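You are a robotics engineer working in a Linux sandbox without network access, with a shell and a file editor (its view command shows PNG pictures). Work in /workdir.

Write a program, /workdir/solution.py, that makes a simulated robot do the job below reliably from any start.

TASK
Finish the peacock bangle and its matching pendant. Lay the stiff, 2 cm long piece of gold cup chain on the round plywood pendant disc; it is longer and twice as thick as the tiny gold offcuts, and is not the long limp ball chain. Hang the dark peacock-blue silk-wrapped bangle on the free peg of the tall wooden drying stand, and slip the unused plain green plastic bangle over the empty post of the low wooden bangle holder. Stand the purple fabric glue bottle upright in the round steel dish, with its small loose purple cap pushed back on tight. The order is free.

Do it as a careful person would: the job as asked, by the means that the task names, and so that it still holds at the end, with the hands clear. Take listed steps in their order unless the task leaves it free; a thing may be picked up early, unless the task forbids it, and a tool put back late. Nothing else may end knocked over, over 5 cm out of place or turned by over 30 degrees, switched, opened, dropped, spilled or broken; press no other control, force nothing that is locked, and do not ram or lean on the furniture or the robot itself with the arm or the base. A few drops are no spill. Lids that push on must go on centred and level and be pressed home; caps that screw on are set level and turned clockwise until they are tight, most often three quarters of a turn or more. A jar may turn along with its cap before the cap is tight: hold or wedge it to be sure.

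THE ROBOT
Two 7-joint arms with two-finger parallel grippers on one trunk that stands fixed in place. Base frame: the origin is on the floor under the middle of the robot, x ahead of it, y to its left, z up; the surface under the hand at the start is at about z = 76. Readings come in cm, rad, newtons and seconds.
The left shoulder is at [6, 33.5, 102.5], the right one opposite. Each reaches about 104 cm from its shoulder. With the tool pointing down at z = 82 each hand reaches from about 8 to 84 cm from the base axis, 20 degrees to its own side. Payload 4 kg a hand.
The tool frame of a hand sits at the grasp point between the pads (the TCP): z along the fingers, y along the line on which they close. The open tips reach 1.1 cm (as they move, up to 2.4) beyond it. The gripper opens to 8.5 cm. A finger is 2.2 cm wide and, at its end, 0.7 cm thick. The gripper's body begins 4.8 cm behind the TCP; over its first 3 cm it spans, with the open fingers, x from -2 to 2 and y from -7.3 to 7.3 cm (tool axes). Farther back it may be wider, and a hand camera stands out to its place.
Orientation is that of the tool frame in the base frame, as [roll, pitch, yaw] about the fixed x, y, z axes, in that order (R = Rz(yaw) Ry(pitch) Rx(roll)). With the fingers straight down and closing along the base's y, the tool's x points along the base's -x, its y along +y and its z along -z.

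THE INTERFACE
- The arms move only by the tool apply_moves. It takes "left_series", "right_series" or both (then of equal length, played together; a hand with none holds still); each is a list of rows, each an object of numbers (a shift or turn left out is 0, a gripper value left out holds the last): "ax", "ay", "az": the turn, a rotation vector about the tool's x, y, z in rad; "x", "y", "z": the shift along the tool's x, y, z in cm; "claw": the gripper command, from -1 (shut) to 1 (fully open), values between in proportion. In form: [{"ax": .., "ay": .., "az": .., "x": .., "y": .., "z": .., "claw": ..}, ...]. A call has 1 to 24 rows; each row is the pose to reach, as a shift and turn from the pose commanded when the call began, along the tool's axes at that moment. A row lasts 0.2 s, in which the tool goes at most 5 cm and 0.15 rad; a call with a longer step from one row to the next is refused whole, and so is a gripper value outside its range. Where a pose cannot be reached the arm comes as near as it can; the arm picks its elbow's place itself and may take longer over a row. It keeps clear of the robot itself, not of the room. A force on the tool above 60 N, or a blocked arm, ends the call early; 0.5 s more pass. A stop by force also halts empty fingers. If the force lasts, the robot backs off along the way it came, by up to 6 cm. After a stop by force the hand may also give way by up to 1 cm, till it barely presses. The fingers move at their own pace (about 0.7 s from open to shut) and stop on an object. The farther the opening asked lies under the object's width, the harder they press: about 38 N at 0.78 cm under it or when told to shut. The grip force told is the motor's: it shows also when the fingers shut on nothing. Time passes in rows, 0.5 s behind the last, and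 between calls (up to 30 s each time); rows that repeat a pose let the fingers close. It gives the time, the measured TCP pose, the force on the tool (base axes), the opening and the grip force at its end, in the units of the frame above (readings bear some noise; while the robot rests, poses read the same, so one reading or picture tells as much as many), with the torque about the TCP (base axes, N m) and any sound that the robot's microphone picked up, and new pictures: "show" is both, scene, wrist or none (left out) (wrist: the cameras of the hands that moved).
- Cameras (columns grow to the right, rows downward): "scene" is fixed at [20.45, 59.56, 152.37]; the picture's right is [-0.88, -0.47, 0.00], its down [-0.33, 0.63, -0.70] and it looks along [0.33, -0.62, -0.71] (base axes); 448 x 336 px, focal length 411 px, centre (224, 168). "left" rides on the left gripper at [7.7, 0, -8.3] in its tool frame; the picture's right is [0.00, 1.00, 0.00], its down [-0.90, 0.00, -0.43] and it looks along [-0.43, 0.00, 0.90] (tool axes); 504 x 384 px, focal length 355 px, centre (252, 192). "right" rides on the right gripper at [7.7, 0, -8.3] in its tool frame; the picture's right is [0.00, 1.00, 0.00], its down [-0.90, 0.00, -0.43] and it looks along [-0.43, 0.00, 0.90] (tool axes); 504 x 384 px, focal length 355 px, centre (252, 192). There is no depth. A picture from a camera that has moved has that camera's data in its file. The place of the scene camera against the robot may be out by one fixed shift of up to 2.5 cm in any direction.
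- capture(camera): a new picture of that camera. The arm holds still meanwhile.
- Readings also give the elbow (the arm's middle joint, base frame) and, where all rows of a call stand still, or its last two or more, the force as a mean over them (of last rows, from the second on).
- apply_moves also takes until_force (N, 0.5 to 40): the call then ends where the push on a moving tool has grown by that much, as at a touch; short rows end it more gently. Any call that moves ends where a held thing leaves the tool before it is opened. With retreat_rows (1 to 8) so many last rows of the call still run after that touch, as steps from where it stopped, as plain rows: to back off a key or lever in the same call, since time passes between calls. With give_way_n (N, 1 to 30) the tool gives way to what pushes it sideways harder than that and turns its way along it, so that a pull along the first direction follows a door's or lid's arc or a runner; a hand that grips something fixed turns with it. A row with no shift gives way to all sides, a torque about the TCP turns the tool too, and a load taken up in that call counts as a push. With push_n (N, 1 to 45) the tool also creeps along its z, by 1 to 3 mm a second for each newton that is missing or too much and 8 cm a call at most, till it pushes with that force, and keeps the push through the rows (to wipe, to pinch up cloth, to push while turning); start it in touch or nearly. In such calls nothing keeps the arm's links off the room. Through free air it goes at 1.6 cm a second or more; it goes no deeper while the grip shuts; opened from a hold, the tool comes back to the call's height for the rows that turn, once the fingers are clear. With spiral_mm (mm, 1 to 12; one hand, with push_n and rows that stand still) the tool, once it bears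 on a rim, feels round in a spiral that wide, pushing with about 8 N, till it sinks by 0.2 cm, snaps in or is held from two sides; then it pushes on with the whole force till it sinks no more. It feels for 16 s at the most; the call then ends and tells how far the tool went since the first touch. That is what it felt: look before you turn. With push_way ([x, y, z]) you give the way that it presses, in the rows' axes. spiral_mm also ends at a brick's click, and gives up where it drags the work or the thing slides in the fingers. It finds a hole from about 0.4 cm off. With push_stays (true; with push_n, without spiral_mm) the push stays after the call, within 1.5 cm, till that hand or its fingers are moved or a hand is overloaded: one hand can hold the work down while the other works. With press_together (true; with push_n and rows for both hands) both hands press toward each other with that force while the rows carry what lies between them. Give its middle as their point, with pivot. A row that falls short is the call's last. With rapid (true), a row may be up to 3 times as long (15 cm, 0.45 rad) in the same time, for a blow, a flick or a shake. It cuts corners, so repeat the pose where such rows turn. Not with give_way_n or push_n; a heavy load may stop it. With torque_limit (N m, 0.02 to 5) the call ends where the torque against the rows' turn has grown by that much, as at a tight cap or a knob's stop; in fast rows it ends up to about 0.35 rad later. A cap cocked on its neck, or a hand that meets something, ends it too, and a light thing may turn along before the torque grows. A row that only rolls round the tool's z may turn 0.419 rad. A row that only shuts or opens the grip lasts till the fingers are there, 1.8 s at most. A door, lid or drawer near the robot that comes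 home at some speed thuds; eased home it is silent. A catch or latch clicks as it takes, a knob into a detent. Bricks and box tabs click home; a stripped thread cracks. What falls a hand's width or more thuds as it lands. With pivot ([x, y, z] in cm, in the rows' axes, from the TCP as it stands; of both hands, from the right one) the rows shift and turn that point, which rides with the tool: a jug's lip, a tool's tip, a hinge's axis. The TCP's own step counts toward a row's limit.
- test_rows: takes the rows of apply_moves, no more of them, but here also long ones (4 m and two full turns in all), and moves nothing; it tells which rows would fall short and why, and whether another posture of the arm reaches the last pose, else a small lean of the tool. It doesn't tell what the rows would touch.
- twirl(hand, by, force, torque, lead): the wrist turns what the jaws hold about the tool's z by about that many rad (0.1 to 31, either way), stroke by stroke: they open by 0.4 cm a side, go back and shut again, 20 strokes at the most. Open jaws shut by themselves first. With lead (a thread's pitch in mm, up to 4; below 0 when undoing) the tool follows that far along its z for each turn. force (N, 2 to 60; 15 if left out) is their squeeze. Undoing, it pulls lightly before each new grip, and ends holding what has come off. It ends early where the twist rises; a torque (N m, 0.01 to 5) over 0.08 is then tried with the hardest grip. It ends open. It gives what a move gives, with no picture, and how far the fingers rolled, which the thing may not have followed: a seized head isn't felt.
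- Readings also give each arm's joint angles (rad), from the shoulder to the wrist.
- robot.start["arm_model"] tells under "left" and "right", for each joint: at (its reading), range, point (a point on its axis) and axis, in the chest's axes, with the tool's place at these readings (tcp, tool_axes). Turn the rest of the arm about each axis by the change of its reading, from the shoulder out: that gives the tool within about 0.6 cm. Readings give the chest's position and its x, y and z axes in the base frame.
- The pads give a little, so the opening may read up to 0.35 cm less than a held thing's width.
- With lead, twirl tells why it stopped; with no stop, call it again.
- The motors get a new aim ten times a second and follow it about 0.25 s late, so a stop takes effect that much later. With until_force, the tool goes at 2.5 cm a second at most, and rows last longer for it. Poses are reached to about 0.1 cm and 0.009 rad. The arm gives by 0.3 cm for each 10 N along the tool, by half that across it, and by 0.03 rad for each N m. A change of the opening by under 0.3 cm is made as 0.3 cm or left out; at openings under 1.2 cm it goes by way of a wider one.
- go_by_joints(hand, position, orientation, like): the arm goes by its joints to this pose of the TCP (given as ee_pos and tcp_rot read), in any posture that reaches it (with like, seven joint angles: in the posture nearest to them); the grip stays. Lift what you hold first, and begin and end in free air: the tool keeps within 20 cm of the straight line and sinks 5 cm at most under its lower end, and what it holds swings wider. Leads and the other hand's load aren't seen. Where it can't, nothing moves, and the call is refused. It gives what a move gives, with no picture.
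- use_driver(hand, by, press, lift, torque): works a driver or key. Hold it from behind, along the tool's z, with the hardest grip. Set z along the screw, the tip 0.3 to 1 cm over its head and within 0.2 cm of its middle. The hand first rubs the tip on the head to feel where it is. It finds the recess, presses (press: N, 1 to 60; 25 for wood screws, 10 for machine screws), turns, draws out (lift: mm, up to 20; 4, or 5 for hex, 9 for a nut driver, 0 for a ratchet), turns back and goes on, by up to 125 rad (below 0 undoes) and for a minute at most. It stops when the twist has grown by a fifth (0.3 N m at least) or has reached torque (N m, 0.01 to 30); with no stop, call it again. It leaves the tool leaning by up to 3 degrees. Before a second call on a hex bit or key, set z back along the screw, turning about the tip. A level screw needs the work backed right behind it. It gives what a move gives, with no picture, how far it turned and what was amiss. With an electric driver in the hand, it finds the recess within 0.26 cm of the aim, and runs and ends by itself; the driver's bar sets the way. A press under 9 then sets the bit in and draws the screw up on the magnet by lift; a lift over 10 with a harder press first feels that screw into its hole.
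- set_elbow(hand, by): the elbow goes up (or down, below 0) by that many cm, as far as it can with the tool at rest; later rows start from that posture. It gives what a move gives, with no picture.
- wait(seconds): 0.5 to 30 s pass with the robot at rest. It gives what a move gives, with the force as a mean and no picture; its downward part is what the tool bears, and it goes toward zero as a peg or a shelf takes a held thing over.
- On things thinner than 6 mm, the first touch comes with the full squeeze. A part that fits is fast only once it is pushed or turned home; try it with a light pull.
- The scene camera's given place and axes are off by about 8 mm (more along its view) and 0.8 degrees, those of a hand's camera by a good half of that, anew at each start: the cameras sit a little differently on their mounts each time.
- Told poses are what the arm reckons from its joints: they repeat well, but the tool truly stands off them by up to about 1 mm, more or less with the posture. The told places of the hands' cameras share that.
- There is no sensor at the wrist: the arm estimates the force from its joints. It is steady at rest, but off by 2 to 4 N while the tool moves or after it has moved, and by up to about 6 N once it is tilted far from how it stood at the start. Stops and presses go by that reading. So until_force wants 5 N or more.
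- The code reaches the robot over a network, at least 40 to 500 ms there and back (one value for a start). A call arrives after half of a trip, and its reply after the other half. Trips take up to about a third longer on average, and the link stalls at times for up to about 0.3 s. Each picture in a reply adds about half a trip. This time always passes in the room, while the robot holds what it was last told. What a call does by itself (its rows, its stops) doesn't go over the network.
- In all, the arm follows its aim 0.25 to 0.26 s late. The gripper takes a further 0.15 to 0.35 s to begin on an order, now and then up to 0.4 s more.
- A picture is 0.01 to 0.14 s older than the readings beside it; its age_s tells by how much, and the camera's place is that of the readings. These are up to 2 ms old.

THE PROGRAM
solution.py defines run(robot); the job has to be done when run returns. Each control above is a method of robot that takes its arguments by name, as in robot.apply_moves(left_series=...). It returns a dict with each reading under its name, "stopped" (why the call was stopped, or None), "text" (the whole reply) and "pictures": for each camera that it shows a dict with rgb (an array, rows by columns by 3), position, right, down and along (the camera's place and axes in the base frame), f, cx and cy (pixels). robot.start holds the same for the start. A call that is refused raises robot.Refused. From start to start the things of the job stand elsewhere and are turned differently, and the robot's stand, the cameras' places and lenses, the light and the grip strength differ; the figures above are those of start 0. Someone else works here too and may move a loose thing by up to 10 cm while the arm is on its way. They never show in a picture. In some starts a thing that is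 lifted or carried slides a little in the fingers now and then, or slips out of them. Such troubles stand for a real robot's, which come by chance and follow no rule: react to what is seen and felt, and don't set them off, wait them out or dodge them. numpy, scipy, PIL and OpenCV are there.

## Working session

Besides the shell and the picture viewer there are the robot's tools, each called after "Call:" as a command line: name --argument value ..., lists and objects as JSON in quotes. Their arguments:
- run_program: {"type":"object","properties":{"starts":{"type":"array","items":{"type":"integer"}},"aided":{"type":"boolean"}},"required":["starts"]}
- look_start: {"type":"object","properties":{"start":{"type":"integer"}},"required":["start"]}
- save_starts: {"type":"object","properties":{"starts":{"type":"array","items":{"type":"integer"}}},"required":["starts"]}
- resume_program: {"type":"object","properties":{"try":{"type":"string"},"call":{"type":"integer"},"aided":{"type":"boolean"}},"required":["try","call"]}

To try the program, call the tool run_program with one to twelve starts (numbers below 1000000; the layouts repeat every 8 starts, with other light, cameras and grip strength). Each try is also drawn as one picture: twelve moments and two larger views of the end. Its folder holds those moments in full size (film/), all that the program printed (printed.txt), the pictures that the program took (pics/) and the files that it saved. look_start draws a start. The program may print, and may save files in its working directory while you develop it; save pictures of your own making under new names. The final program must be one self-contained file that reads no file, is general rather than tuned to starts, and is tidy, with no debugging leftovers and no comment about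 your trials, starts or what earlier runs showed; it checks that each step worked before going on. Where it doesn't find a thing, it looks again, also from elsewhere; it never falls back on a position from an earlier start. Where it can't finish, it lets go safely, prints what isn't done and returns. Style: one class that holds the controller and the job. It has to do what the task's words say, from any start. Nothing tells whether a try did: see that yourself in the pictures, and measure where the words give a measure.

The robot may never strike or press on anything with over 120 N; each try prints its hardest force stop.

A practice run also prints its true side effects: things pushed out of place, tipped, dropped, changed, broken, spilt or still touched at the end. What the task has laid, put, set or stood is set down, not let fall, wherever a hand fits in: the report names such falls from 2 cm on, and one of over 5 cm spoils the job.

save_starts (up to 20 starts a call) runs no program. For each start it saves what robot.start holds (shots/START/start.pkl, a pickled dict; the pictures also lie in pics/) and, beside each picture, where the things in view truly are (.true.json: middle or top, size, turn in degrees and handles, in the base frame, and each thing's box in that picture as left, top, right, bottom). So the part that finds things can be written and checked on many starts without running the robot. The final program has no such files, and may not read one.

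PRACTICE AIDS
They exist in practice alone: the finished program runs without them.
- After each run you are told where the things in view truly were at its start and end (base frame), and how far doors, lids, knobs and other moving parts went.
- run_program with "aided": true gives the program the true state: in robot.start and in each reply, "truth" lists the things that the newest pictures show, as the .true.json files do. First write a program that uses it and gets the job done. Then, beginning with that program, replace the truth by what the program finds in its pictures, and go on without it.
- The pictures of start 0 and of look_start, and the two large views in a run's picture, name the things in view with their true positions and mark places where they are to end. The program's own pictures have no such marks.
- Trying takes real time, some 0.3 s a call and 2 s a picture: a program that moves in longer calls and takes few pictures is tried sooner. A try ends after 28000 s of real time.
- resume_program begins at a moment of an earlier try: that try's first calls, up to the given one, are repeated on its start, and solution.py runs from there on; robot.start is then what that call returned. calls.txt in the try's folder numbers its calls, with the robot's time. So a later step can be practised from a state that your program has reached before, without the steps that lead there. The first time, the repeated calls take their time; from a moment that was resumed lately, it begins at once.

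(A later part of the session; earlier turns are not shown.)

```bash
cd /workdir; cat src/3_vision.py
```

```text
    # -------------------------------------------------------------------------------- pictures

    def as_view(self, hand, picture):
        """A picture with its camera's pose and the robot's own shape at that moment."""
        axes = np.column_stack([picture[key] for key in ('right', 'down', 'along')])
        lens = np.array([[picture['f'], 0, picture['cx'] - 0.5],
                         [0, picture['f'], picture['cy'] - 0.5], [0, 0, 1]])
        return Record(hand=hand, rgb=picture['rgb'], lens=lens, cues=None, hidden=None,
                      told=frame(axes, picture['position']),
                      robot_parts=[part for h in HANDS for part in self.arm_parts(h, 0.15)])

    def capture(self, hand):
        return self.as_view(hand, self.call('capture', camera=hand)['pictures'][hand])

    def camera(self, view):
        return view.told @ self.mounts[view.hand]

    def projector(self, view):
        """The 3 x 4 matrix from the base frame to a picture's homogeneous pixels."""
        return view.lens @ np.linalg.inv(self.camera(view))[:3]

    def cover(self, view, parts):
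        """The pixels that some convex parts cover."""
        canvas, projector = np.zeros(view.rgb.shape[:2], np.uint8), self.projector(view)
        for corners in parts:
            seen = carried(projector, corners)
            if seen[:, 2].min() > 1:
                paint(canvas, seen[:, :2] / seen[:, 2:], 1)
        return canvas > 0

    def cue(self, view, colour):
        if view.cues is None:
            view.cues = colour_cues(view.rgb, self.gains[view.hand])
        return view.cues[colour]

    def hidden(self, view, parts=()):
        """The pixels that the robot or some more parts cover."""
        if view.hidden is None:
            view.hidden = self.cover(view, view.robot_parts)
        return view.hidden | self.cover(view, parts)

    def calibrate(self, views):
        """Find how the hand cameras sit, and the table's height, from its grain in many views."""
        for hand in HANDS:
            self.gains[hand] = white_balance([view.rgb for view in views if view.hand == hand])
        sift, matcher = cv2.SIFT_create(1500, contrastThreshold=0.01), cv2.BFMatcher()
        features = []
        for view in views:
            table = cv2.blur(self.cue(view, 'thing'), (9, 9)) < 0.2
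            grey = cv2.cvtColor(view.rgb, cv2.COLOR_RGB2GRAY)
            keys, codes = sift.detectAndCompute(grey, table.astype(np.uint8))
            if len(keys) >= 10:
                pixels = np.array([[key.pt[0] - 0.25, key.pt[1] - 0.25, 1] for key in keys])
                features.append((view, pixels @ np.linalg.inv(view.lens).T, codes))

        def apply(errors):
            for hand, error in zip(HANDS, errors[:12].reshape(2, 6)):
                self.mounts[hand] = frame(turn(error[3:]), error[:3])
            self.table = TABLE_HEIGHT + errors[12]

        def on_table(view, rays):
            camera = self.camera(view)
            rays = rays @ camera[:3, :3].T
            return camera[:2, 3] + rays[:, :2] * (self.table - camera[2, 3]) / rays[:, 2:]

        pairs = []
        for (one, rays, codes), (two, other_rays, other_codes) in \
                itertools.combinations(features, 2):
            matches = np.array([(best.queryIdx, best.trainIdx) for best, second
                                in matcher.knnMatch(codes, other_codes, k=2)
                                if best.distance < 0.8 * second.distance], int).reshape(-1, 2)
            a, b = rays[matches[:, 0]], other_rays[matches[:, 1]]
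            spots, other_spots = on_table(one, a), on_table(two, b)
            near = np.flatnonzero(np.linalg.norm(spots - other_spots, axis=1) < 4)
            if len(near) >= 10:
                agree = cv2.estimateAffine2D(spots[near], other_spots[near],
                                             ransacReprojThreshold=0.2)[1]
                kept = self.random.permutation(near[agree.ravel() > 0])[:40]
                if len(kept) >= 10:
                    pairs.append((one, a[kept], two, b[kept]))

        def residuals(errors):
            apply(errors)
            expected = np.array(([0.5] * 3 + [0.01] * 3) * 2 + [0.04])
            return np.concatenate([(on_table(one, a) - on_table(two, b)).ravel()
                                   for one, a, two, b in pairs] + [0.1 * errors / expected])

        apply(least_squares(residuals, np.zeros(13), loss='soft_l1', f_scale=0.1).x)

    def from_above(self, view, image, height, cell):
        """A picture laid out on a level plane over the work area; rows run along y."""
        (x0, x1), (y0, y1) = WORK_AREA
        plane = np.array([[cell, 0, x0], [0, cell, y0], [0, 0, height], [0, 0, 1]])
        size = int((x1 - x0) / cell), int((y1 - y0) / cell)
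        return cv2.warpPerspective(image.astype(np.float32), self.projector(view) @ plane, size,
                                   flags=cv2.INTER_LINEAR | cv2.WARP_INVERSE_MAP)

    def fused(self, views, layers, height, cell):
        """The mean of (values, validity) layers on a level plane, and how many views see it."""
        total = sum(self.from_above(view, np.dstack([values * valid, valid]), height, cell)
                    for view, (values, valid) in zip(views, layers))
        return total[..., 0] / np.maximum(total[..., 1], 0.5), total[..., 1]

    def map_clutter(self, views):
        """Carve away all space through which the table is seen; what stays is in the way."""
        cell, heights = 0.5, self.table + np.arange(0.5, 20, 0.8)
        layers = [(self.cue(view, 'thing') > 0.5,
                   ~binary_dilation(self.hidden(view, self.known_parts()), iterations=4))
                  for view in views]
        share, count = np.stack([self.fused(views, layers, z, cell) for z in heights], axis=-1)
        solid = np.logical_and.accumulate((share > 0.8) & (count > 0.9), axis=2)
        bare = ((share[..., 0] < 0.3) & (count[..., 0] > 0.9)).sum(axis=0) * cell > 20
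        solid[:, :bare.argmax() + 3] = False                 # the floor before the table's edge
        y, x, z = np.nonzero(solid & ~binary_erosion(solid))
        self.clutter = np.column_stack([WORK_AREA[0][0] + x * cell, WORK_AREA[1][0] + y * cell,
                                        heights[z]])

    # -------------------------------------------------------------------------- fitting outlines

    def purple_ground(self, view):
        """The pixels in which the bottle's label, or its image in the dish, may show."""
        label, *neck = (carried(self.places['bottle'], part) for _, part in THINGS['bottle'].parts)
        dish = carried(self.places['dish'], THINGS['dish'].corners)
        ground = binary_dilation(self.cover(view, [label, dish]), iterations=5)
        return ground & ~binary_erosion(self.cover(view, neck), iterations=5)

    def patch(self, view, name, pose, margin):
        """A cut of a view round a thing: its colour cues, and where they can be believed."""
        shape, projector = THINGS[name], self.projector(view)
        seen = carried(projector, carried(pose, shape.corners))
        if seen[:, 2].min() < 2:
            return None
        pixels, per_cm = seen[:, :2] / seen[:, 2:], view.lens[0, 0] / seen[:, 2].mean()
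        low, high = pixels.min(axis=0) - margin * per_cm, pixels.max(axis=0) + margin * per_cm
        if (high < 0).any() or (low > view.rgb.shape[1::-1]).any():
            return None
        zoom = 140 / (high - low).max()
        cut = np.array([[zoom, 0, -zoom * low[0]], [0, zoom, -zoom * low[1]], [0, 0, 1]])
        size = tuple(int(length) for length in (high - low) * zoom + 1)
        eye = self.camera(view)[:3, 3]
        others = self.known_parts(but=name)
        layers = []
        for colour in shape.colours + ['thing']:
            own = carried(pose, np.concatenate(
                [corners for cue, corners in shape.parts if colour in (cue, 'thing')]))
            farthest, lowest = np.linalg.norm(own - eye, axis=1).max(), own[:, 2].min()
            before = [part for part in others if colour in ('wood', 'thing') or (
                part[:, 2].max() > lowest + 0.3
                and np.linalg.norm(part - eye, axis=1).min() < farthest)]
            cue, valid = self.cue(view, colour), ~self.hidden(view, before)
            if colour in ('purple', 'green'):                # the robot never has these colours
                valid |= (cue > 0.5) & ~self.cover(view, before)
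            if colour == 'purple':                           # deep shade and lettering tell nothing
                valid &= self.cue(view, 'black') <= cue + 0.2
                valid &= (self.cue(view, 'white') <= cue + 0.2) | (name == 'cap')
            if self.held and self.held.name == name == 'cap':
                valid &= ~self.purple_ground(view)
            layers.append(cv2.warpAffine(np.dstack([cue * valid, valid]), cut[:2], size))
        eye = carried(np.linalg.inv(pose), eye)
        parts = sorted(shape.parts, reverse=True, key=lambda part: np.linalg.norm(
            eye - np.clip(eye, part[1].min(axis=0), part[1].max(axis=0))))
        ends = np.cumsum([len(corners) for _, corners in parts])
        patch = Record(projector=cut @ projector, per_cm=per_cm * zoom, detail=per_cm,
                       hits=np.array(layers)[:-1, ..., 0], valid=np.array(layers)[:-1, ..., 1],
                       clutter=layers[-1][..., 0],
                       corners=np.concatenate([corners for _, corners in parts]),
                       parts=[(shape.colours.index(colour) + 1, slice(end - len(corners), end))
                              for (colour, corners), end in zip(parts, ends)])
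        labels = self.outline(patch, pose)
        patch.visible = self.inside(labels, patch.valid) / max((labels > 0).sum(), 1)
        return patch

    @staticmethod
    def outline(patch, pose):
        """The thing drawn into a patch: 0 outside, else the number of the part's colour."""
        seen = carried(patch.projector @ pose, patch.corners)
        pixels = seen[:, :2] / np.maximum(seen[:, 2:], 1)
        labels = np.zeros(patch.valid.shape[1:], np.uint8)
        for label, corners in patch.parts:
            paint(labels, pixels[corners], label)
        return labels

    @staticmethod
    def inside(labels, layers):
        return sum(float(np.vdot(layer, (labels == i + 1).astype(np.float32)))
                   for i, layer in enumerate(layers))

    def fit(self, name, pose, views, spread, axes=np.eye(3)):
        """Move a thing's outline onto its colours in the best of the views.

        spread gives the errors to expect in three shifts along and three turns about the given
        axes; 0 holds one fixed. The match is the share of the outline that has the thing's
        colours, less the share of its surroundings that has them too.
        """
        spread = np.array(spread, float)
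        margin = 0.8 + 1.5 * spread[:3].max() + 0.3 * spread[3:].max() * THINGS[name].size
        patches = [patch for patch in (self.patch(view, name, pose, margin) for view in views)
                   if patch and patch.visible > 0.08]
        patches = sorted(patches, key=lambda p: -p.visible ** 2 * p.detail)[:5]
        if not patches:
            return Record(pose=pose, match=0.0, visible=0.0, cluttered=0.0)
        free, middle = np.flatnonzero(spread), carried(pose, THINGS[name].middle)
        area = sum(self.inside(self.outline(p, pose), p.valid) / p.per_cm ** 2 for p in patches)

        def moved(steps):
            change = np.zeros(6)
            change[free] = steps * spread[free]
            rotation = turn(axes @ change[3:])
            return frame(rotation, middle - rotation @ middle + axes @ change[:3]) @ pose

        def misfit(steps, weights):
            trial = moved(steps)
            gain = sum(self.inside(self.outline(patch, trial), layers) / patch.per_cm ** 2
                       for patch, layers in zip(patches, weights))
            return 0.005 * steps @ steps - gain / area

        steps = np.zeros(len(free))
        for blur, stride in ((0.5 * spread[:3].max(), 0.7), (0.02, 0.2)) if len(free) else ():
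            weights = [[cv2.GaussianBlur(layer, (0, 0), blur * patch.per_cm)
                        for layer in 2 * patch.hits - patch.valid] for patch in patches]
            simplex = np.vstack([steps, steps + stride * np.eye(len(free))])
            steps = minimize(misfit, steps, (weights,), 'Nelder-Mead', options=dict(
                initial_simplex=simplex, xatol=0.03, fatol=1, maxfev=50 * len(free))).x
        pose, sums = moved(steps), np.zeros(7)
        for patch in patches:
            labels = self.outline(patch, pose)
            gap = cv2.distanceTransform((labels == 0).astype(np.uint8), cv2.DIST_L2, 3)
            rim = (gap > 0.25 * patch.per_cm) & (gap < 0.8 * patch.per_cm)
            sums += np.array([self.inside(labels, patch.hits), self.inside(labels, patch.valid),
                              patch.hits[0][rim].sum(), patch.valid[0][rim].sum(),
                              patch.clutter[rim].sum(), rim.sum(),
                              (labels > 0).sum()]) / patch.per_cm ** 2
        hits, valid, rim_hits, rim_valid, rim_clutter, rim_whole, whole = sums
        match = hits / (valid + 1e-6) - THINGS[name].aloof * rim_hits / (rim_valid + 1e-6)
        return Record(pose=pose, match=match, visible=valid / (whole + 1e-6),
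                      cluttered=rim_clutter / (rim_whole + 1e-6))

    def guesses(self, name, views):
        """Poses in which a thing's shape from above suits its main colour, the best first."""
        shape = THINGS[name]
        cell = min(0.4, shape.size / 16)
        layers = [(self.cue(view, shape.colours[0]), ~self.hidden(view)) for view in views]
        reach = int((shape.size / 2 + 1.5) / cell)
        found = []
        for rest, lift in shape.rests:
            height = self.table + lift + shape.level * rest[2, 2]
            colour, count = self.fused(views, layers, height, cell)
            turns = 1 if shape.round_when_upright and rest is UPRIGHT else 24
            poses, scores = [], []
            for yaw in np.arange(turns) * 2 * np.pi / turns:
                axes = turn(UP * yaw) @ rest
                pose = frame(axes, -(axes @ shape.middle) * [1, 1, 0])
                stamp = np.zeros((2 * reach + 1, 2 * reach + 1), np.uint8)
                for cue, corners in shape.parts:
                    if cue == shape.colours[0] and corners[:, 2].min() < shape.level:
                        paint(stamp, carried(pose, corners)[:, :2] / cell + reach, 1)
                gap = cv2.distanceTransform(1 - stamp, cv2.DIST_L2, 3) * cell
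                rim = (gap > 0.2) & (gap < 0.5 + 2 * cell)
                kernel = (stamp / stamp.sum() - shape.aloof * rim / rim.sum()).astype(np.float32)
                scores.append(cv2.filter2D(colour, -1, kernel, borderType=cv2.BORDER_CONSTANT))
                poses.append(pose)
            best = np.max(scores, axis=0) * np.clip(0.4 + 0.3 * count, 0, 1)
            for _ in range(3):
                y, x = np.unravel_index(best.argmax(), best.shape)
                if best[y, x] < 0.15:
                    break
                index = np.argmax([score[y, x] for score in scores])
                place = [WORK_AREA[0][0] + x * cell, WORK_AREA[1][0] + y * cell, self.table + lift]
                for i in {index, (index + turns // 2) % turns}:
                    found.append((best[y, x], shifted(poses[i], place)))
                cv2.circle(best, (int(x), int(y)), int(0.5 * shape.size / cell), 0, -1)
        found.sort(key=lambda guess: -guess[0])
        return [pose for score, pose in found if score > 0.6 * found[0][0]][:8]

    def search(self, name, views):
        """Find a thing anywhere in some views, and note where it is. True if it was found."""
        self.places.pop(name, None)
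        views = [view for view in views if view.told[2, 2] < -0.55]
        fits = [self.fit(name, pose, views, RESTING) for pose in self.guesses(name, views)]
        if name in DESTINATIONS and name != 'chain':
            if fits:                                         # it may lean on something
                best = max(fits, key=lambda fit: fit.match)
                fits.append(self.fit(name, best.pose, views, LOOSE))
                fits[-1].match -= 0.1
            if DESTINATIONS[name] in self.places:            # or have fallen into its place
                goal = self.goal(name)
                fits.append(self.fit(name, frame(turn(swing(UP, goal.axis)), goal.place), views,
                                     LOOSE))
                fits[-1].match -= 0.05
        ranks = [fit.match * min(1, 2 * fit.visible) - 0.5 * fit.cluttered for fit in fits]
        if fits and max(ranks) > THINGS[name].least_match:
            self.adopt(name, fits[np.argmax(ranks)].pose)
            if name == 'green':
                self.threads = self.threads_on(self.places[name], views, 0.06)
        return name in self.places

    def threads_on(self, bangle, views, contrast, height=0.55):
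        """The places where something pale lies across the green bangle's wall."""
        section = BANGLE_BORE + 0.08, height * np.sign(bangle[2, 2])
        top = carried(bangle, revolved([section], np.arange(240) * np.pi / 120))
        spikes = []
        for view in views:
            seen = carried(self.projector(view), top)
            pixels = (seen[:, 1::-1] / seen[:, 2:]).T
            image = cv2.GaussianBlur(view.rgb, (0, 0), 0.6) + 10.0
            pale = map_coordinates(np.log(image[..., 0] / image[..., 1]), pixels, order=1)
            hidden = map_coordinates(self.hidden(view), pixels, order=0, cval=1)
            spikes.append(np.ma.array(pale - median_filter(pale, 21, mode='wrap'), mask=hidden))
        return top[np.ma.median(np.ma.array(spikes), axis=0).filled(0) > contrast]

    def confirm(self, name, views, spread=RESTING):
        """Whether a thing is still seen about where it was; if so its pose is refined."""
        pose = self.places[name]
        if THINGS[name].round_when_upright and abs(pose[2, 2]) > 0.99:
            spread = spread[:5] + (0,)
        fit = self.fit(name, pose, views, spread)
        if fit.match < THINGS[name].least_match or fit.visible < 0.1:
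            return False
        self.adopt(name, fit.pose)
        return True

    def adopt(self, name, pose):
        self.places[name] = pose
        if name == 'bottle' and self.at_goal(name):          # the dish's floor is level
            x, y, _ = carried(pose, THINGS[name].middle)
            self.places[name] = frame(UPRIGHT, [x, y, self.goal(name).place[2]])
```

```bash
cd /workdir; cat src/6_job.py
```

```text
    # --------------------------------------------------------------------------------- looking

    def face(self, hand, target, distance, wishes):
        """Point a hand's camera at a target, if it can get there. Returns whether it did."""
        tool = self.vantage(hand, target, distance, wishes)
        try:
            if tool is not None:
                self.travel(hand, tool)
        except self.robot.Refused:
            return False
        return tool is not None

    def look_round(self, target, distance, count):
        """Pictures of a point from above, slanting from several sides, by a free hand."""
        hand = OTHER[self.held.hand] if self.held else min(
            HANDS, key=lambda h: np.linalg.norm(self.arms[h].shoulder - target))
        if not self.held:
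            self.park(OTHER[hand])
        self.set_opening(hand, FULL_OPENING)
        ahead = np.arctan2(*(target - self.arms[hand].shoulder)[1::-1])
        return [self.capture(hand) for side in (-1.1, 1.1, np.pi)[:count]
                if self.face(hand, target, distance, [leaning(ahead + side, 25 * DEGREE)[:, 2]])]

    def loose_things(self):
        return [name for name in THINGS if not (self.held and name == self.held.name)
                and not (self.capped and name == 'cap')]

    def survey(self):
        """Picture the whole table, each time from other places, and find all things on it."""
        first = self.surveys == 0
        views = [self.as_view(hand, self.robot.start['pictures'][hand]) for hand in HANDS if first]
        self.surveys += 1
        for hand in HANDS:
            self.park(hand)
        for hand in HANDS:
            self.set_opening(hand, FULL_OPENING)
            for x, y, z, heading, tilt in SURVEY + self.random.uniform(-5, 5, 5) * (not first):
                axes = leaning(SIDE[hand] * heading * DEGREE, tilt * DEGREE)
                eye = [x, SIDE[hand] * y, z + self.table - TABLE_HEIGHT]
                self.travel(hand, self.within_reach(hand, frame(axes, eye - axes @ CAMERA_PLACE)))
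                views.append(self.capture(hand))
            self.park(hand)
        if first:
            self.calibrate(views)
        for name in self.loose_things():
            if name not in self.places or not self.confirm(name, views):
                self.search(name, views)
        self.map_clutter(views)

    def lose(self, name):
        """Note that a thing is no longer where it was believed to be."""
        self.last_seen[name] = carried(self.known()[name], THINGS[name].middle)
        self.places.pop(name, None)
        if self.held and self.held.name == name:
            self.held = None

    def find(self, name):
        """Look for a thing round the place where it was last, and then all over the table."""
        if name not in self.places and name in self.last_seen:
            views = self.look_round(np.append(self.last_seen[name][:2], self.table + 4), 38, 3)
            gone = [other for other in self.loose_things() if other in self.places
                    and self.is_gone(other, views)]
            for other in gone:
                self.lose(other)
            for missing in [name] + gone:
                self.search(missing, views)
        if name not in self.places and not self.held and self.surveys < 5:
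            self.survey()
        if name not in self.places:
            raise Setback(f'the {THINGS[name].title} is not to be found')

    def is_gone(self, name, views, visible=0.6):
        """Whether some views show a thing's place well, but not the thing."""
        fit = self.fit(name, self.places[name], views, RESTING)
        return fit.visible > visible and fit.match < THINGS[name].least_match

    def feels_held(self):
        hand = self.held.hand
        return self.opening(hand) > 0.2 and self.state[hand + '_grasp_force'] > 1

    def measure_grip(self, views):
        """See how the held thing sits in the fingers; a turn in them takes clear evidence."""
        name, hand = self.held.name, self.held.hand
        rule, tool = HANDLING[name], self.tool(hand)
        if not self.feels_held():
            raise Setback('it is not in the fingers')
        if name == 'chain':                                  # the pads hide it
            return
        narrowed = self.opening(hand) / rule.width if rule.squeeze else 1
        squashed = np.diag([2 - narrowed, narrowed, 1, 1])
        slid, turned = (self.fit(name, tool @ self.held.grip @ squashed, views, spread, tool[:3, :3])
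                        for spread in (SLID, SLID_AND_TURNED))
        fit = turned if turned.match > slid.match + 0.08 else slid
        if fit.match > 0.3:
            self.held.grip = np.linalg.inv(tool) @ fit.pose @ np.linalg.inv(squashed)

    # ----------------------------------------------------------------------------------- steps

    def pick(self, name, plan):
        """Take a thing, making sure by eye that it is there, first from afar and then close by."""
        hand, rule = plan.hand, HANDLING[name]
        in_thing = np.linalg.inv(self.places[name]) @ plan.grasp
        self.park(OTHER[hand])
        self.set_opening(hand, rule.opening)
        self.travel(hand, drawn_back(plan.grasp, STAND_OFF))
        self.look_at(name, hand, 1.0)
        grasp = self.places[name] @ in_thing
        self.way_out = hand, [self.tool(hand)]
        self.move(hand, [drawn_back(grasp, 5)])
        if self.feel(hand, grasp, force=10, stride=0.5) > 0.4:
            self.failed.append(plan)
            raise Setback('the fingers met something')
        self.look_at(name, hand, 0.6)
        self.move(hand, [self.places[name] @ in_thing])
        if name == 'chain':                                  # it is pinched right on its ground
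            self.feel(hand, shifted(self.tool(hand), -UP), stride=0.2)
        gently = name in BANGLES and not (name == 'green' and self.snags)  # a jolt may free a thread
        self.set_opening(hand, *(rule.width + CREEP if gently else ()), rule.squeeze)
        self.held = Record(name=name, hand=hand, grip=self.grip_of(name, self.tool(hand)), tries=0)
        del self.places[name]
        slack = self.opening(hand) - (rule.squeeze or rule.width)
        if not (self.feels_held() and -min(0.9, 0.4 * rule.width) < slack < 0.6):
            self.failed.append(plan)
            self.release()
            self.lose(name)
            raise Setback('the fingers did not close on it')
        self.way_out = None

    def lift(self):
        """Raise the held thing a little; the green bangle must leave behind what lay across it."""
        name, hand = self.held.name, self.held.hand
        if name == 'green' and len(self.threads):
            self.shed_threads()
        self.move(hand, [self.within_reach(hand, shifted(self.tool(hand), 4 * UP), 72.9)], stride=1.5)
        if not self.feels_held():
            raise Setback('it did not come along')
        if name == 'green' and self.snags < 3:
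            views = [self.capture(hand)]
            self.measure_grip(views)
            if len(self.threads_on(self.known()[name], views, 0.45, height=0.2)):
                self.snags += 1
                self.set_down()
                raise Setback('a thread hangs on it')

    def shed_threads(self):
        """Tip the bangle just over its place, so that the threads on it slide off and stay there."""
        hand, spot = self.held.hand, self.threads.mean(axis=0)
        level, points = self.tool(hand), self.obstacles()
        in_tool = carried(np.linalg.inv(level), spot)
        boxes = hand_boxes(self.opening(hand), carried(self.held.grip, THINGS['green'].corners))
        stations = []
        for angle in np.linspace(0, 84 * DEGREE - np.arccos(-level[2, 2]), 6):
            axes = level[:3, :3] @ turn(LEFT * np.copysign(angle, level[2, 0]))
            poses = [frame(axes, spot + rise * UP - axes @ in_tool) for rise in np.arange(0.5, 8, 0.5)]
            costs = [0.2 * i + self.crowding(hand, pose, boxes, points) for i, pose in enumerate(poses)]
            if min(costs) >= TOUCH:
                break
            stations.append(poses[np.argmin(costs)])
        self.follow(hand, stations, stride=0.7)
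        self.call('wait', seconds=2)
        self.move(hand, stations[:0:-1] + [shifted(level, 2 * UP)], stride=1)

    def look_at(self, name, hand, most):
        """Make sure with a hand's camera that a thing is where it was, to within some distance."""
        before, view = self.places[name], self.capture(hand)
        if not self.confirm(name, [view]):
            self.lose(name)
            raise Setback('it is not where it was')
        if name == 'green' and not len(self.threads):
            self.threads = self.threads_on(self.places[name], [view], 0.25)
        middles = [carried(pose, THINGS[name].middle) for pose in (before, self.places[name])]
        if np.linalg.norm(middles[1] - middles[0]) > most:
            raise Setback('it has moved')

    def watch(self, target):
        """Bring the free hand to where it sees a point from beside the holding one."""
        hand = OTHER[self.held.hand]
        across = np.cross(self.tool(self.held.hand)[:3, 2] + 0.01 * AHEAD, UP)
        across *= 0.87 / np.linalg.norm(across)
        self.set_opening(hand, FULL_OPENING)
        self.face(hand, target, 22, [across - 0.5 * UP, -across - 0.5 * UP])

    def eyes(self, name):
        """Pictures of the held thing; where it takes care, the free hand watches too."""
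        hands = HANDS if name in WATCHED else [self.held.hand]
        return [self.capture(hand) for hand in hands]

    def line_up(self, name):
        """Bring the held thing to the start of its run-up. Returns the tool's pose at the goal."""
        hand, destination = self.held.hand, DESTINATIONS[name]
        in_sight = False
        for _ in range(8):
            self.find(destination)
            goal = self.goal(name)
            tool = self.best_placing(name, hand, self.held.grip, goal, self.obstacles(),
                                     self.tool(hand) if in_sight else None).tool
            if tool is None or not self.is_due(name):
                self.set_aside()
                raise Setback('it cannot be put in its place like this')
            start = shifted(tool, goal.stations[0])
            distance, angle = apart(self.tool(hand), start)
            if in_sight and distance < goal.above[2] + 3 and angle < 0.4:
                over = shifted(start, max(0, self.tool(hand)[2, 3] - start[2, 3]) * UP)
                self.move(hand, [over, start])
                if distance < HANDLING[name].play and angle < 0.15:
                    return tool
            else:
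                self.park(OTHER[hand])
                self.travel(hand, shifted(start, goal.above))
                if name in WATCHED:
                    self.watch(carried(self.known()[name], THINGS[name].middle) + goal.way)
            views = self.eyes(name)
            self.measure_grip(views)
            in_sight = self.confirm(destination, views)
            if not in_sight:
                self.lose(destination)
        raise Setback('it could not be lined up')

    def bring_in(self, name, tool, goal):
        """Move the held thing along its run-up until it rests."""
        hand = self.held.hand
        near = shifted(tool, goal.stations[-1])
        self.way_out = hand, [near, self.tool(hand)]
        if self.feel(hand, near, force=8, stride=0.5) > 0.4:
            self.way_out = hand, self.way_out[1][1:]
            raise Setback('it met something on its way in')
        beyond = 0 if name in BANGLES else 0.6               # a bangle gives way and is not felt
        if self.feel(hand, shifted(tool, beyond * goal.way), stride=0.2) > 1.2:
            raise Setback('it met something short of its place')

    def press_cap(self):
        """Push the cap down the nozzle bit by bit, keeping it in line, until it has snapped on."""
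        hand, way = self.held.hand, self.goal('cap').way
        start, pushed, drift = self.tool(hand)[:3, 3], np.zeros(3), np.zeros(3)
        for _ in range(14):
            step = 0.2 * way - drift + (drift @ way) * way
            self.follow(hand, [shifted(self.tool(hand), step)])
            pushed, drift = pushed + step, self.tool(hand)[:3, 3] - start
            if -way @ self.state[hand + '_ft_force'] > (15 if self.capped else 25):
                break
        self.follow(hand, [shifted(self.tool(hand), drift - pushed)])       # the wrist unbends
        if not self.capped:
            raise Setback('it did not snap on')

    def release(self):
        """Let go and draw the hand back."""
        name, hand = self.held.name, self.held.hand
        self.places[name] = self.known()[name]
        self.held = None
        self.set_opening(hand, HANDLING[name].opening)
        self.way_out = hand, [self.within_reach(hand, drawn_back(self.tool(hand), STAND_OFF), 72.9)]
        self.move(*self.way_out, stride=2)
        self.way_out = None

    def put(self, name):
        """Put the held thing in its place, let go and see where it has ended."""
        hand, destination = self.held.hand, DESTINATIONS[name]
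        self.bring_in(name, self.line_up(name), self.goal(name))
        views = self.eyes(name)
        if not self.confirm(destination, views) and self.is_gone(destination, views, 0.15):
            self.lose(destination)
            raise Setback(f'the {THINGS[destination].title} has gone')
        if name != 'cap':                                    # too little of the cap shows now
            self.measure_grip(views)
        if not self.at_goal(name):
            raise Setback('it is not over its place')
        if name == 'cap':
            self.press_cap()
        self.release()
        self.call('wait', seconds=1)
        views = [self.capture(h) for h in (HANDS if name in WATCHED else [hand])]
        if name == 'cap':
            self.capped = not self.is_gone(name, views, 0.3)
        if name == 'cap' or not self.confirm(name, views, RESTING if name == 'chain' else LOOSE):
            self.lose(name)

    def set_aside(self):
        """Set the held thing down on a free spot of the table."""
        name, hand = self.held.name, self.held.hand
        goal = self.free_spot(name)
        tool = self.best_placing(name, hand, self.held.grip, goal, self.obstacles()).tool
        if tool is None:
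            raise Setback('there is no place to set it down')
        self.park(OTHER[hand])
        self.travel(hand, shifted(tool, goal.stations[0]))
        self.set_down()

    def set_down(self):
        """Lower the held thing until it rests, and let go."""
        name, hand = self.held.name, self.held.hand
        underside = carried(self.known()[name], THINGS[name].corners)[:, 2].min()
        self.feel(hand, shifted(self.tool(hand), (self.table - underside - 0.6) * UP))
        self.release()
        self.lose(name)

    def recover(self):
        """Back off after a setback, and find out whether the load is still in the fingers."""
        self.call('wait', seconds=1)
        if self.held and self.held.name == 'cap' and self.capped:
            self.release()
            self.lose('cap')
        if self.held and not self.feels_held():
            self.lose(self.held.name)
        if self.way_out:
            (hand, stations), self.way_out = self.way_out, None
            self.follow(hand, stations, stride=1.5)

    def is_done(self, name):
        return self.capped if name == 'cap' else name in self.places and self.at_goal(name)

    def is_due(self, name):
        return not self.is_done(name) and (name != 'cap' or self.is_done('bottle'))

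    def advance(self, name):
        """Take a thing from wherever it is to its place, or first to where that is possible."""
        if not self.held:
            self.find(DESTINATIONS[name])
            self.find(name)
            if not self.is_due(name):
                return
            plan = self.plan(name, self.goal(name))
            direct = plan is not None
            plan = plan or self.plan(name, self.free_spot(name))
            if plan is None:
                self.lose(name)
                raise Setback('no hand can get at it')
            self.pick(name, plan)
            self.lift()
            if not direct:
                self.set_aside()
                return
        self.held.tries += 1
        if self.held.tries > 3:                              # it is taken with a fresh grip
            self.set_aside()
        else:
            self.put(name)

    def inspect(self, name):
        """Look again at a thing that was put earlier."""
        views = self.look_round(carried(self.places[name], THINGS[name].middle), 30, 1)
        if self.is_gone(name, views):
            self.lose(name)

    def attempt(self, title, step, *arguments):
        """Run a step, and back off if it meets with a setback. Returns whether it went through."""
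        try:
            step(*arguments)
            return True
        except (Setback, self.robot.Refused) as trouble:
            print(f'{title}: {trouble}')
        if step != self.recover:
            self.attempt('backing off', self.recover)
        return False

    def work(self):
        any(self.attempt('survey', self.survey) for _ in range(3))
        for _ in range(3):
            for name in DESTINATIONS:
                for _ in range(7):
                    if self.is_due(name):
                        self.attempt(THINGS[name].title, self.advance, name)
                for step in (self.set_aside, self.set_aside, self.set_down):
                    if self.held:
                        self.attempt('letting go', step)
            for name in filter(self.is_done, EXPOSED):
                self.attempt('inspection', self.inspect, name)
            if all(map(self.is_done, DESTINATIONS)):
                break
        for hand in HANDS:
            any(self.attempt('parking', self.park, hand) for _ in range(2))
        undone = [THINGS[name].title for name in DESTINATIONS if not self.is_done(name)]
        print('Not done: ' + ', '.join(undone) if undone else 'The job is done.')


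def run(robot):
    BangleJob(robot).work()
```

```bash
cd /workdir; cat src/4_plan.py src/5_move.py
```

```text
    # -------------------------------------------------------------------------------- planning

    def posture(self, hand, tool):
        """The arm for a tool pose with its elbow at the highest, and how near its limits it is."""
        arm = self.arms[hand]
        wrist = tool[:3, 3] - arm.hand * tool[:3, 2]
        span = wrist - arm.shoulder
        stretch = np.linalg.norm(span)
        length = np.clip(stretch, 15, arm.upper + arm.fore - 0.01)
        lift = np.arccos((arm.upper ** 2 + length ** 2 - arm.fore ** 2) / (2 * arm.upper * length))
        bend = np.arccos((length ** 2 - arm.upper ** 2 - arm.fore ** 2) / (2 * arm.upper * arm.fore))
        azimuth, pitch = np.arctan2(span[1], span[0]), np.arccos(span[2] / stretch) - lift
        upper_arm = turn(UP * azimuth) @ turn(LEFT * pitch)
        rest = (upper_arm @ turn(LEFT * bend)).T @ tool[:3, :3] * [-1, -1, 1]
        fifth = wrapped(2 * np.arctan2(rest[1, 2], rest[0, 2])) / 2
        sixth = np.arctan2(rest[0, 2] * np.cos(fifth) + rest[1, 2] * np.sin(fifth), rest[2, 2])
        twist = np.arctan2(rest[1, 0] - rest[0, 1], rest[0, 0] + rest[1, 1])
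        seventh = wrapped(twist - fifth)
        nearness = ramp(np.array([stretch, stretch, abs(sixth), max(abs(twist), abs(seventh))]),
                        np.array([68, 31, 1.7, 2.4]), np.array([72.9, 26, 1.98, 2.9]))
        strain = 2 * nearness @ nearness + 0.06 * twist ** 2 + 0.3 * abs(np.sin(fifth) * sixth)
        side = SIDE[hand]                                    # the right arm is a mirror image
        return Record(joints=[-side * azimuth, pitch, 0, bend, side * fifth, sixth, side * seventh],
                      twist=twist, azimuth=azimuth, span=span, stretch=stretch, wrist=wrist,
                      elbow=arm.shoulder + arm.upper * upper_arm[:, 2],
                      strain=strain if nearness.max() < 1 else np.inf)

    def obstacles(self, but=None, arm=None):
        """Points on all that lies on the table, and on an arm if one is named."""
        clouds = [carried(pose, THINGS[name].points)
                  for name, pose in self.places.items() if name != but]
        if arm:
            clouds.append(skin(self.arm_parts(arm, 2), 2.5))
            if self.held and self.held.hand == arm:
                clouds.append(carried(self.known()[self.held.name], THINGS[self.held.name].points))
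        return np.concatenate([self.clutter] + clouds)

    def crowding(self, hand, tool, boxes, points, extra=0.0):
        """The cost of how near hand and arm come to obstacles and table; TOUCH or more if they hit."""
        room = boxes.room + extra
        local = (points - tool[:3, 3]) @ tool[:3, :3]
        bulk = boxes.half + (boxes.radius + room)[:, None]
        local = local[((local > (boxes.middle - bulk).min(axis=0))
                       & (local < (boxes.middle + bulk).max(axis=0))).all(axis=1)]
        beyond = np.maximum(abs(local[:, None] - boxes.middle) - boxes.half, 0)
        gaps = np.sqrt((beyond ** 2).sum(axis=2).min(axis=0, initial=1e4))
        heights = tool[2, 3] + boxes.middle @ tool[2, :3] - boxes.half @ abs(tool[2, :3])
        finger_tips = boxes.room < 1                         # these may go down to the table
        gaps = np.minimum(gaps, np.where(finger_tips, 100, heights - self.table)) - boxes.radius
        posture = self.posture(hand, tool)
        high = points[points[:, 2] > min(posture.wrist[2], posture.elbow[2]) - 10]
        links = [from_segment(high, posture.elbow, end).min(initial=100) - LINK_RADIUS
                 for end in (posture.wrist, self.arms[hand].shoulder)]
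        gaps, room = np.append(gaps, links), np.append(room, [3 + extra] * 2)
        short = np.clip(1 - gaps / room, 0, 1)
        return 2 * short @ short + np.where(room - extra < 1, TOUCH / 5, TOUCH) @ (gaps < 0.05)

    def cheapest(self, hand, options, trouble):
        """The best of some (cost, tool pose) options, counting strain and a further trouble."""
        best = Record(cost=TOUCH, tool=None)
        rated = [(cost + self.posture(hand, tool).strain, tool) for cost, tool in options]
        for cost, tool in sorted(rated, key=lambda option: option[0]):
            if cost >= best.cost:
                break
            cost += trouble(tool)
            if cost < best.cost:
                best = Record(cost=cost, tool=tool)
        return best

    def grasps(self, name, angle, flipped):
        """Tool poses all round a thing's axis that put the pads on it."""
        pose, rule = self.places[name], HANDLING[name]
        axes = pose[:3, :3]
        if name in BANGLES and axes[2, 2] < 0:
            axes = axes * [1, -1, -1]
        if name != 'chain':
            axes = axes @ turn(UP * np.arctan2(axes[2, 1], axes[2, 0] + 1e-9))
        underside = carried(pose, THINGS[name].corners)[:, 2].min()
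        for spin in np.arange(24) * np.pi / 12:
            tool = axes @ leaning(spin, angle * DEGREE, flipped)
            askew = abs(np.sin(spin)) if name == 'chain' else 0     # it turns into line when gripped
            if tool[2, 2] > -0.1 or abs(tool[2, 1]) > 0.2 or askew > 0.6:
                continue
            corner = carried(pose, rule.contact * UP) - rule.sink * UP
            corner[2] = max(corner[2], underside + rule.floor + abs(tool[2, 1]) * rule.opening / 2)
            to_tip = PAD_HALF_WIDTH * np.clip(tool[2, 0] / 0.5, -1, 1) * tool[:, 0]
            place = corner + to_tip - tip_reach(rule.squeeze or rule.width) * tool[:, 2]
            place[2] += PAD_HALF_WIDTH * abs(tool[2, 0]) - to_tip[2]
            cost = 10 * askew ** 2 + 10 * abs(tool[2, 1])
            if name == 'green' and len(self.threads):        # these are tipped off under the hand
                side = self.threads.mean(axis=0) - pose[:3, 3]
                cost += 3 * (np.linalg.norm(side[:2]) + side @ axes @ turn(UP * spin)[:, 0])
            yield cost, frame(tool, place)

    def grip_of(self, name, tool):
        """A thing's pose in a tool that closes on it: centred, and square to the pads."""
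        pose = np.linalg.inv(tool) @ self.places[name]
        axis = pose[:3, 2] * [1, 0, 1] / np.hypot(pose[0, 2], pose[2, 2])
        if name in BANGLES and axis[2] > 0:
            axis = -axis
        return frame(np.column_stack([np.cross(LEFT, axis), LEFT, axis]), pose[:3, 3] * [1, 0, 1])

    def goal(self, name):
        """Where a thing is to end, its axis there, its way in and the stations on that way."""
        pose, run_up = self.places[DESTINATIONS[name]], HANDLING[name].run_up
        if name == 'peacock':
            hanging = PEG_TIP + 4 * AHEAD - (BANGLE_BORE - PEG_RADIUS - 0.4) * UP
            return Record(place=carried(pose, hanging), axis=-pose[:3, 0], way=pose[:3, 0],
                          stations=[1.4 * UP - run_up * pose[:3, 0], 1.4 * UP], above=9 * UP)
        place = {'bottle': DISH_FLOOR * UP, 'cap': CAP_SEAT * UP, 'green': POST_FOOT + 0.6 * UP,
                 'chain': DISC_TOP * UP}[name]
        return Record(place=carried(pose, place), axis=pose[:3, 2], way=-pose[:3, 2],
                      stations=[run_up * pose[:3, 2], pose[:3, 2]], above=0 * UP)

    def free_spot(self, name):
        """A goal on the bare table where both hands reach it."""
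        points = self.obstacles(but=name)[:, :2]
        spots = block(np.arange(48, 72, 2), np.arange(-14, 15, 2), [self.table])
        room = np.array([np.linalg.norm(points - spot[:2], axis=1).min() for spot in spots])
        spot = spots[np.argmax(np.minimum(room, 10) - 0.1 * np.hypot(*(spots[:, :2] - [58, 0]).T))]
        return Record(place=spot - THINGS[name].corners[:, 2].min() * UP, axis=UP, way=-UP,
                      stations=[5 * UP, UP], above=0 * UP)

    def at_goal(self, name):
        known = self.known()
        if name not in known or DESTINATIONS[name] not in known:
            return False
        goal, pose = self.goal(name), known[name]
        offset, alike = pose[:3, 3] - goal.place, pose[:3, 2] @ goal.axis
        errors = (np.linalg.norm(np.cross(offset, goal.way)), abs(offset @ goal.way),
                  np.arccos(np.clip(abs(alike) if name in BANGLES else alike, -1, 1)) / DEGREE)
        return all(np.less(errors, HANDLING[name].limits))

    def best_placing(self, name, hand, grip, goal, points, like=None):
        """The tool pose that puts a held thing at a goal, turned about its axis as suits best."""
        boxes, options = hand_boxes(HANDLING[name].opening), []
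        points = np.concatenate([points, self.arms[OTHER[hand]].parked])
        for nod, spin in itertools.product(HANDLING[name].nods, np.arange(24) * np.pi / 12):
            axes = turn(swing(UP, goal.axis)) @ turn(UP * spin) @ turn(LEFT * nod * DEGREE)
            tool = frame(axes, goal.place) @ np.linalg.inv(grip)
            change = 0 if like is None else 2 * min(apart(like, tool)[1], 0.6)
            options.append((abs(nod) / 40 + 4 * abs(tool[2, 1]) + change, tool))

        def trouble(tool):
            shifts = goal.stations + [goal.stations[0] + goal.above]
            stations = [shifted(tool, by) for by in shifts] + [drawn_back(tool, STAND_OFF)]
            return (self.crowding(hand, tool, boxes, points)
                    + max(self.crowding(hand, pose, boxes, points)
                          + self.posture(hand, pose).strain / 2 for pose in stations))

        return self.cheapest(hand, options, trouble)

    def plan(self, name, goal):
        """The hand and the grasp with which a thing is best taken to a goal, or None."""
        rule, plans = HANDLING[name], []
        everything, others = self.obstacles(), self.obstacles(but=name)
        wide, shut = hand_boxes(rule.opening), hand_boxes(rule.width)
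        for hand, (rank, angle), flipped in itertools.product(HANDS, enumerate(rule.angles),
                                                              (False, True)):
            def trouble(tool):
                hover = drawn_back(tool, STAND_OFF)
                return (max(self.crowding(hand, tool, wide, everything),
                            self.crowding(hand, tool, shut, others),
                            self.crowding(hand, drawn_back(tool, 3), wide, everything),
                            self.crowding(hand, hover, wide, everything))
                        + self.posture(hand, hover).strain / 2)

            doubts = [(cost + self.doubt(hand, tool), tool)
                      for cost, tool in self.grasps(name, angle, flipped)]
            grasp = self.cheapest(hand, doubts, trouble)
            if grasp.tool is not None:
                placing = self.best_placing(name, hand, self.grip_of(name, grasp.tool), goal, others)
                plans.append(Record(hand=hand, grasp=grasp.tool,
                                    cost=grasp.cost + placing.cost + 0.3 * rank ** 1.5))
        best = min(plans, key=lambda plan: plan.cost, default=None)
        return best if best and best.cost < TOUCH else None

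    def doubt(self, hand, tool):
        """A cost for a grasp much like one that has failed."""
        return 2 * sum(failed.hand == hand and (np.array(apart(failed.grasp, tool)) < (2, 0.4)).all()
                       for failed in self.failed)

    def vantage(self, hand, target, distance, wishes):
        """A tool pose whose camera has a clear sight of a point, near one of some directions."""
        points, boxes, options = self.obstacles(arm=OTHER[hand]), hand_boxes(FULL_OPENING), []
        for heading, slope, farther, flipped in itertools.product(
                np.arange(24) * np.pi / 12, (20, 35, 50, 70, 90), (1, 1.3, 1.7), (False, True)):
            sight = leaning(heading, (90 - slope) * DEGREE)[:, 2]
            axes = leaning(heading, (90 - slope + (-20 if flipped else 20)) * DEGREE, flipped)
            eye = target - distance * farther * sight
            options.append((6 * (1 - max(np.dot(wishes, sight))) + 2 * farther + 0.3 * flipped,
                            frame(axes, eye - axes @ CAMERA_PLACE)))
        beside = points[np.linalg.norm(points - target, axis=1) > 7]

        def trouble(tool):
            gap = from_segment(beside, carried(tool, CAMERA_PLACE), target).min(initial=100)
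            return self.crowding(hand, tool, boxes, points, 2) + 4 * ramp(gap, 3, 1)

        return self.cheapest(hand, options, trouble).tool

    # ---------------------------------------------------------------------------------- moving

    def rows(self, hand, poses):
        """Poses as rows from where the tool is; a turn goes on smoothly past half a circle."""
        from_tool, rows, last = np.linalg.inv(self.tool(hand)), [], np.zeros(3)
        for step in from_tool @ np.array(poses):
            vector = turn_vector(step[:3, :3])
            if np.linalg.norm(vector - last) > np.pi:
                vector *= 1 - 2 * np.pi / np.linalg.norm(vector)
            last = vector
            rows.append(dict(zip(('x', 'y', 'z', 'ax', 'ay', 'az'),
                                 map(float, [*step[:3, 3], *vector]))))
        return rows

    def follow(self, hand, stations, stride=3.5, **options):
        """Move straight from station to station. Returns why it stopped, or None."""
        stations = [self.tool(hand)] + list(stations)
        poses = [pose for leg in zip(stations, stations[1:]) for pose in between(*leg, stride)]
        for first in range(0, len(poses), 21):
            batch = poses[first:first + 21]
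            lead = between(self.tool(hand), batch[0], 4.5)
            if len(lead) > 2:
                raise Setback('the arm did not follow')
            batch = lead + batch[1:] + batch[-1:] * (2 if first + 21 >= len(poses) else 0)
            reply = self.call('apply_moves', **{hand + '_series': self.rows(hand, batch)}, **options)
            if reply['stopped']:
                return reply['stopped']
        return None

    def move(self, hand, stations, **options):
        """Move where nothing is to be touched, and make sure of arriving."""
        stopped = self.follow(hand, stations, **options)
        if stopped:
            raise Setback(f'the {hand} hand was stopped: {stopped}')
        distance, angle = apart(self.tool(hand), stations[-1])
        if distance > 1 or angle > 0.08:
            raise Setback(f'the {hand} hand fell short')

    def feel(self, hand, tool, force=5, stride=0.3):
        """Go towards a pose until something is touched. Returns how far short of it that was."""
        self.follow(hand, [tool], stride, until_force=force)
        return apart(self.tool(hand), tool)[0]

    def set_opening(self, hand, *openings):
        rows = [{'claw': float(2 * opening / FULL_OPENING - 1)} for opening in openings]
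        self.call('apply_moves', **{hand + '_series': rows})

    def within_reach(self, hand, tool, most=71.5):
        posture = self.posture(hand, tool)
        return shifted(tool, posture.span * (np.clip(posture.stretch, 26, most) / posture.stretch - 1))

    def crossing(self, hand, goal, level):
        """Poses at one height from over the tool to over a goal, rolling as the wrist allows."""
        ends = self.tool(hand), goal
        here, there = (self.posture(hand, pose) for pose in ends)
        swings = np.array([swing(-UP, pose[:3, 2]) for pose in ends])
        spins = [np.arctan2(*(turn(-vector) @ pose[:3, 0])[1::-1])
                 for vector, pose in zip(swings, ends)]
        joints = self.state[hand + '_joint angles']
        roll = there.azimuth - here.azimuth - there.twist + SIDE[hand] * (joints[4] + joints[6])
        roll += wrapped(spins[1] - spins[0] - roll)
        shift, lean = goal[:3, 3] - ends[0][:3, 3], swings[1] - swings[0]
        count = int(max(np.hypot(*shift[:2]) / 3, (abs(roll) + np.linalg.norm(lean)) / 0.115)) + 2
        most = max(71.5, here.stretch, there.stretch)
        return [self.within_reach(hand, frame(
            turn(swings[0] + share * lean) @ leaning(spins[0] + share * roll, 0),
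            [*(ends[0][:2, 3] + share * shift[:2]), level]), most)
            for share in np.linspace(0, 1, count)]

    def travel(self, hand, goal):
        """Take the tool to a pose: up, across as low as leaves room to all things, and down."""
        start, points = self.tool(hand), self.obstacles(arm=OTHER[hand])
        boxes = hand_boxes(self.opening(hand))
        if self.held and self.held.hand == hand:
            boxes = hand_boxes(self.opening(hand),
                               carried(self.held.grip, THINGS[self.held.name].corners))
        routes = []
        for rise in range(0, 31, 3):
            across = self.crossing(hand, goal, max(start[2, 3], goal[2, 3]) + rise)
            upright = between(start, across[0])[1:] + between(across[-1], goal)[:-1]
            cost = max(self.crowding(hand, pose, boxes, points, 2) for pose in across)
            cost += TOUCH * any(self.crowding(hand, pose, boxes, points) >= TOUCH for pose in upright)
            cost += 3 * any(np.isinf(self.posture(hand, pose).strain) for pose in across)
            routes.append((cost + 0.02 * rise, across))
            if cost < 0.1:
                break
        cost, route = min(routes, key=lambda option: option[0])
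        if cost >= TOUCH:
            raise Setback(f'the {hand} hand has no free way')
        samples = [route[i] for i in sorted({*np.linspace(0, len(route) - 1, 23).astype(int)})]
        verdict = self.call('test_rows', **{hand + '_series': self.rows(hand, samples + [goal])})
        if 'fall short' in verdict['text']:
            first, *_, last = self.crossing(hand, goal, max(route[0][2, 3], self.table + 36))
            self.follow(hand, [first])
            self.call('go_by_joints', hand=hand, position=last[:3, 3].tolist(),
                      orientation=Rotation.from_matrix(last[:3, :3]).as_euler('xyz').tolist(),
                      like=[float(angle) for angle in self.posture(hand, last).joints])
        else:
            self.move(hand, route)
        self.raise_elbow(hand)
        if apart(self.tool(hand), goal)[0] > 0.3:
            self.move(hand, [goal])

    def raise_elbow(self, hand):
        """Bring an elbow that has sagged back to where the plans assume it."""
        sag = self.posture(hand, self.tool(hand)).elbow[2] - self.state[hand + '_elbow'][2]
        if sag > 3:
            self.call('set_elbow', hand=hand, by=float(sag))

    def park(self, hand):
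        """Take a hand out to its side, high above the table."""
        pose = frame(leaning(SIDE[hand] * 30 * DEGREE, 20 * DEGREE),
                     [42, SIDE[hand] * 56, self.table + 36])
        if apart(self.tool(hand), pose)[0] > 2:
            self.travel(hand, pose)
```

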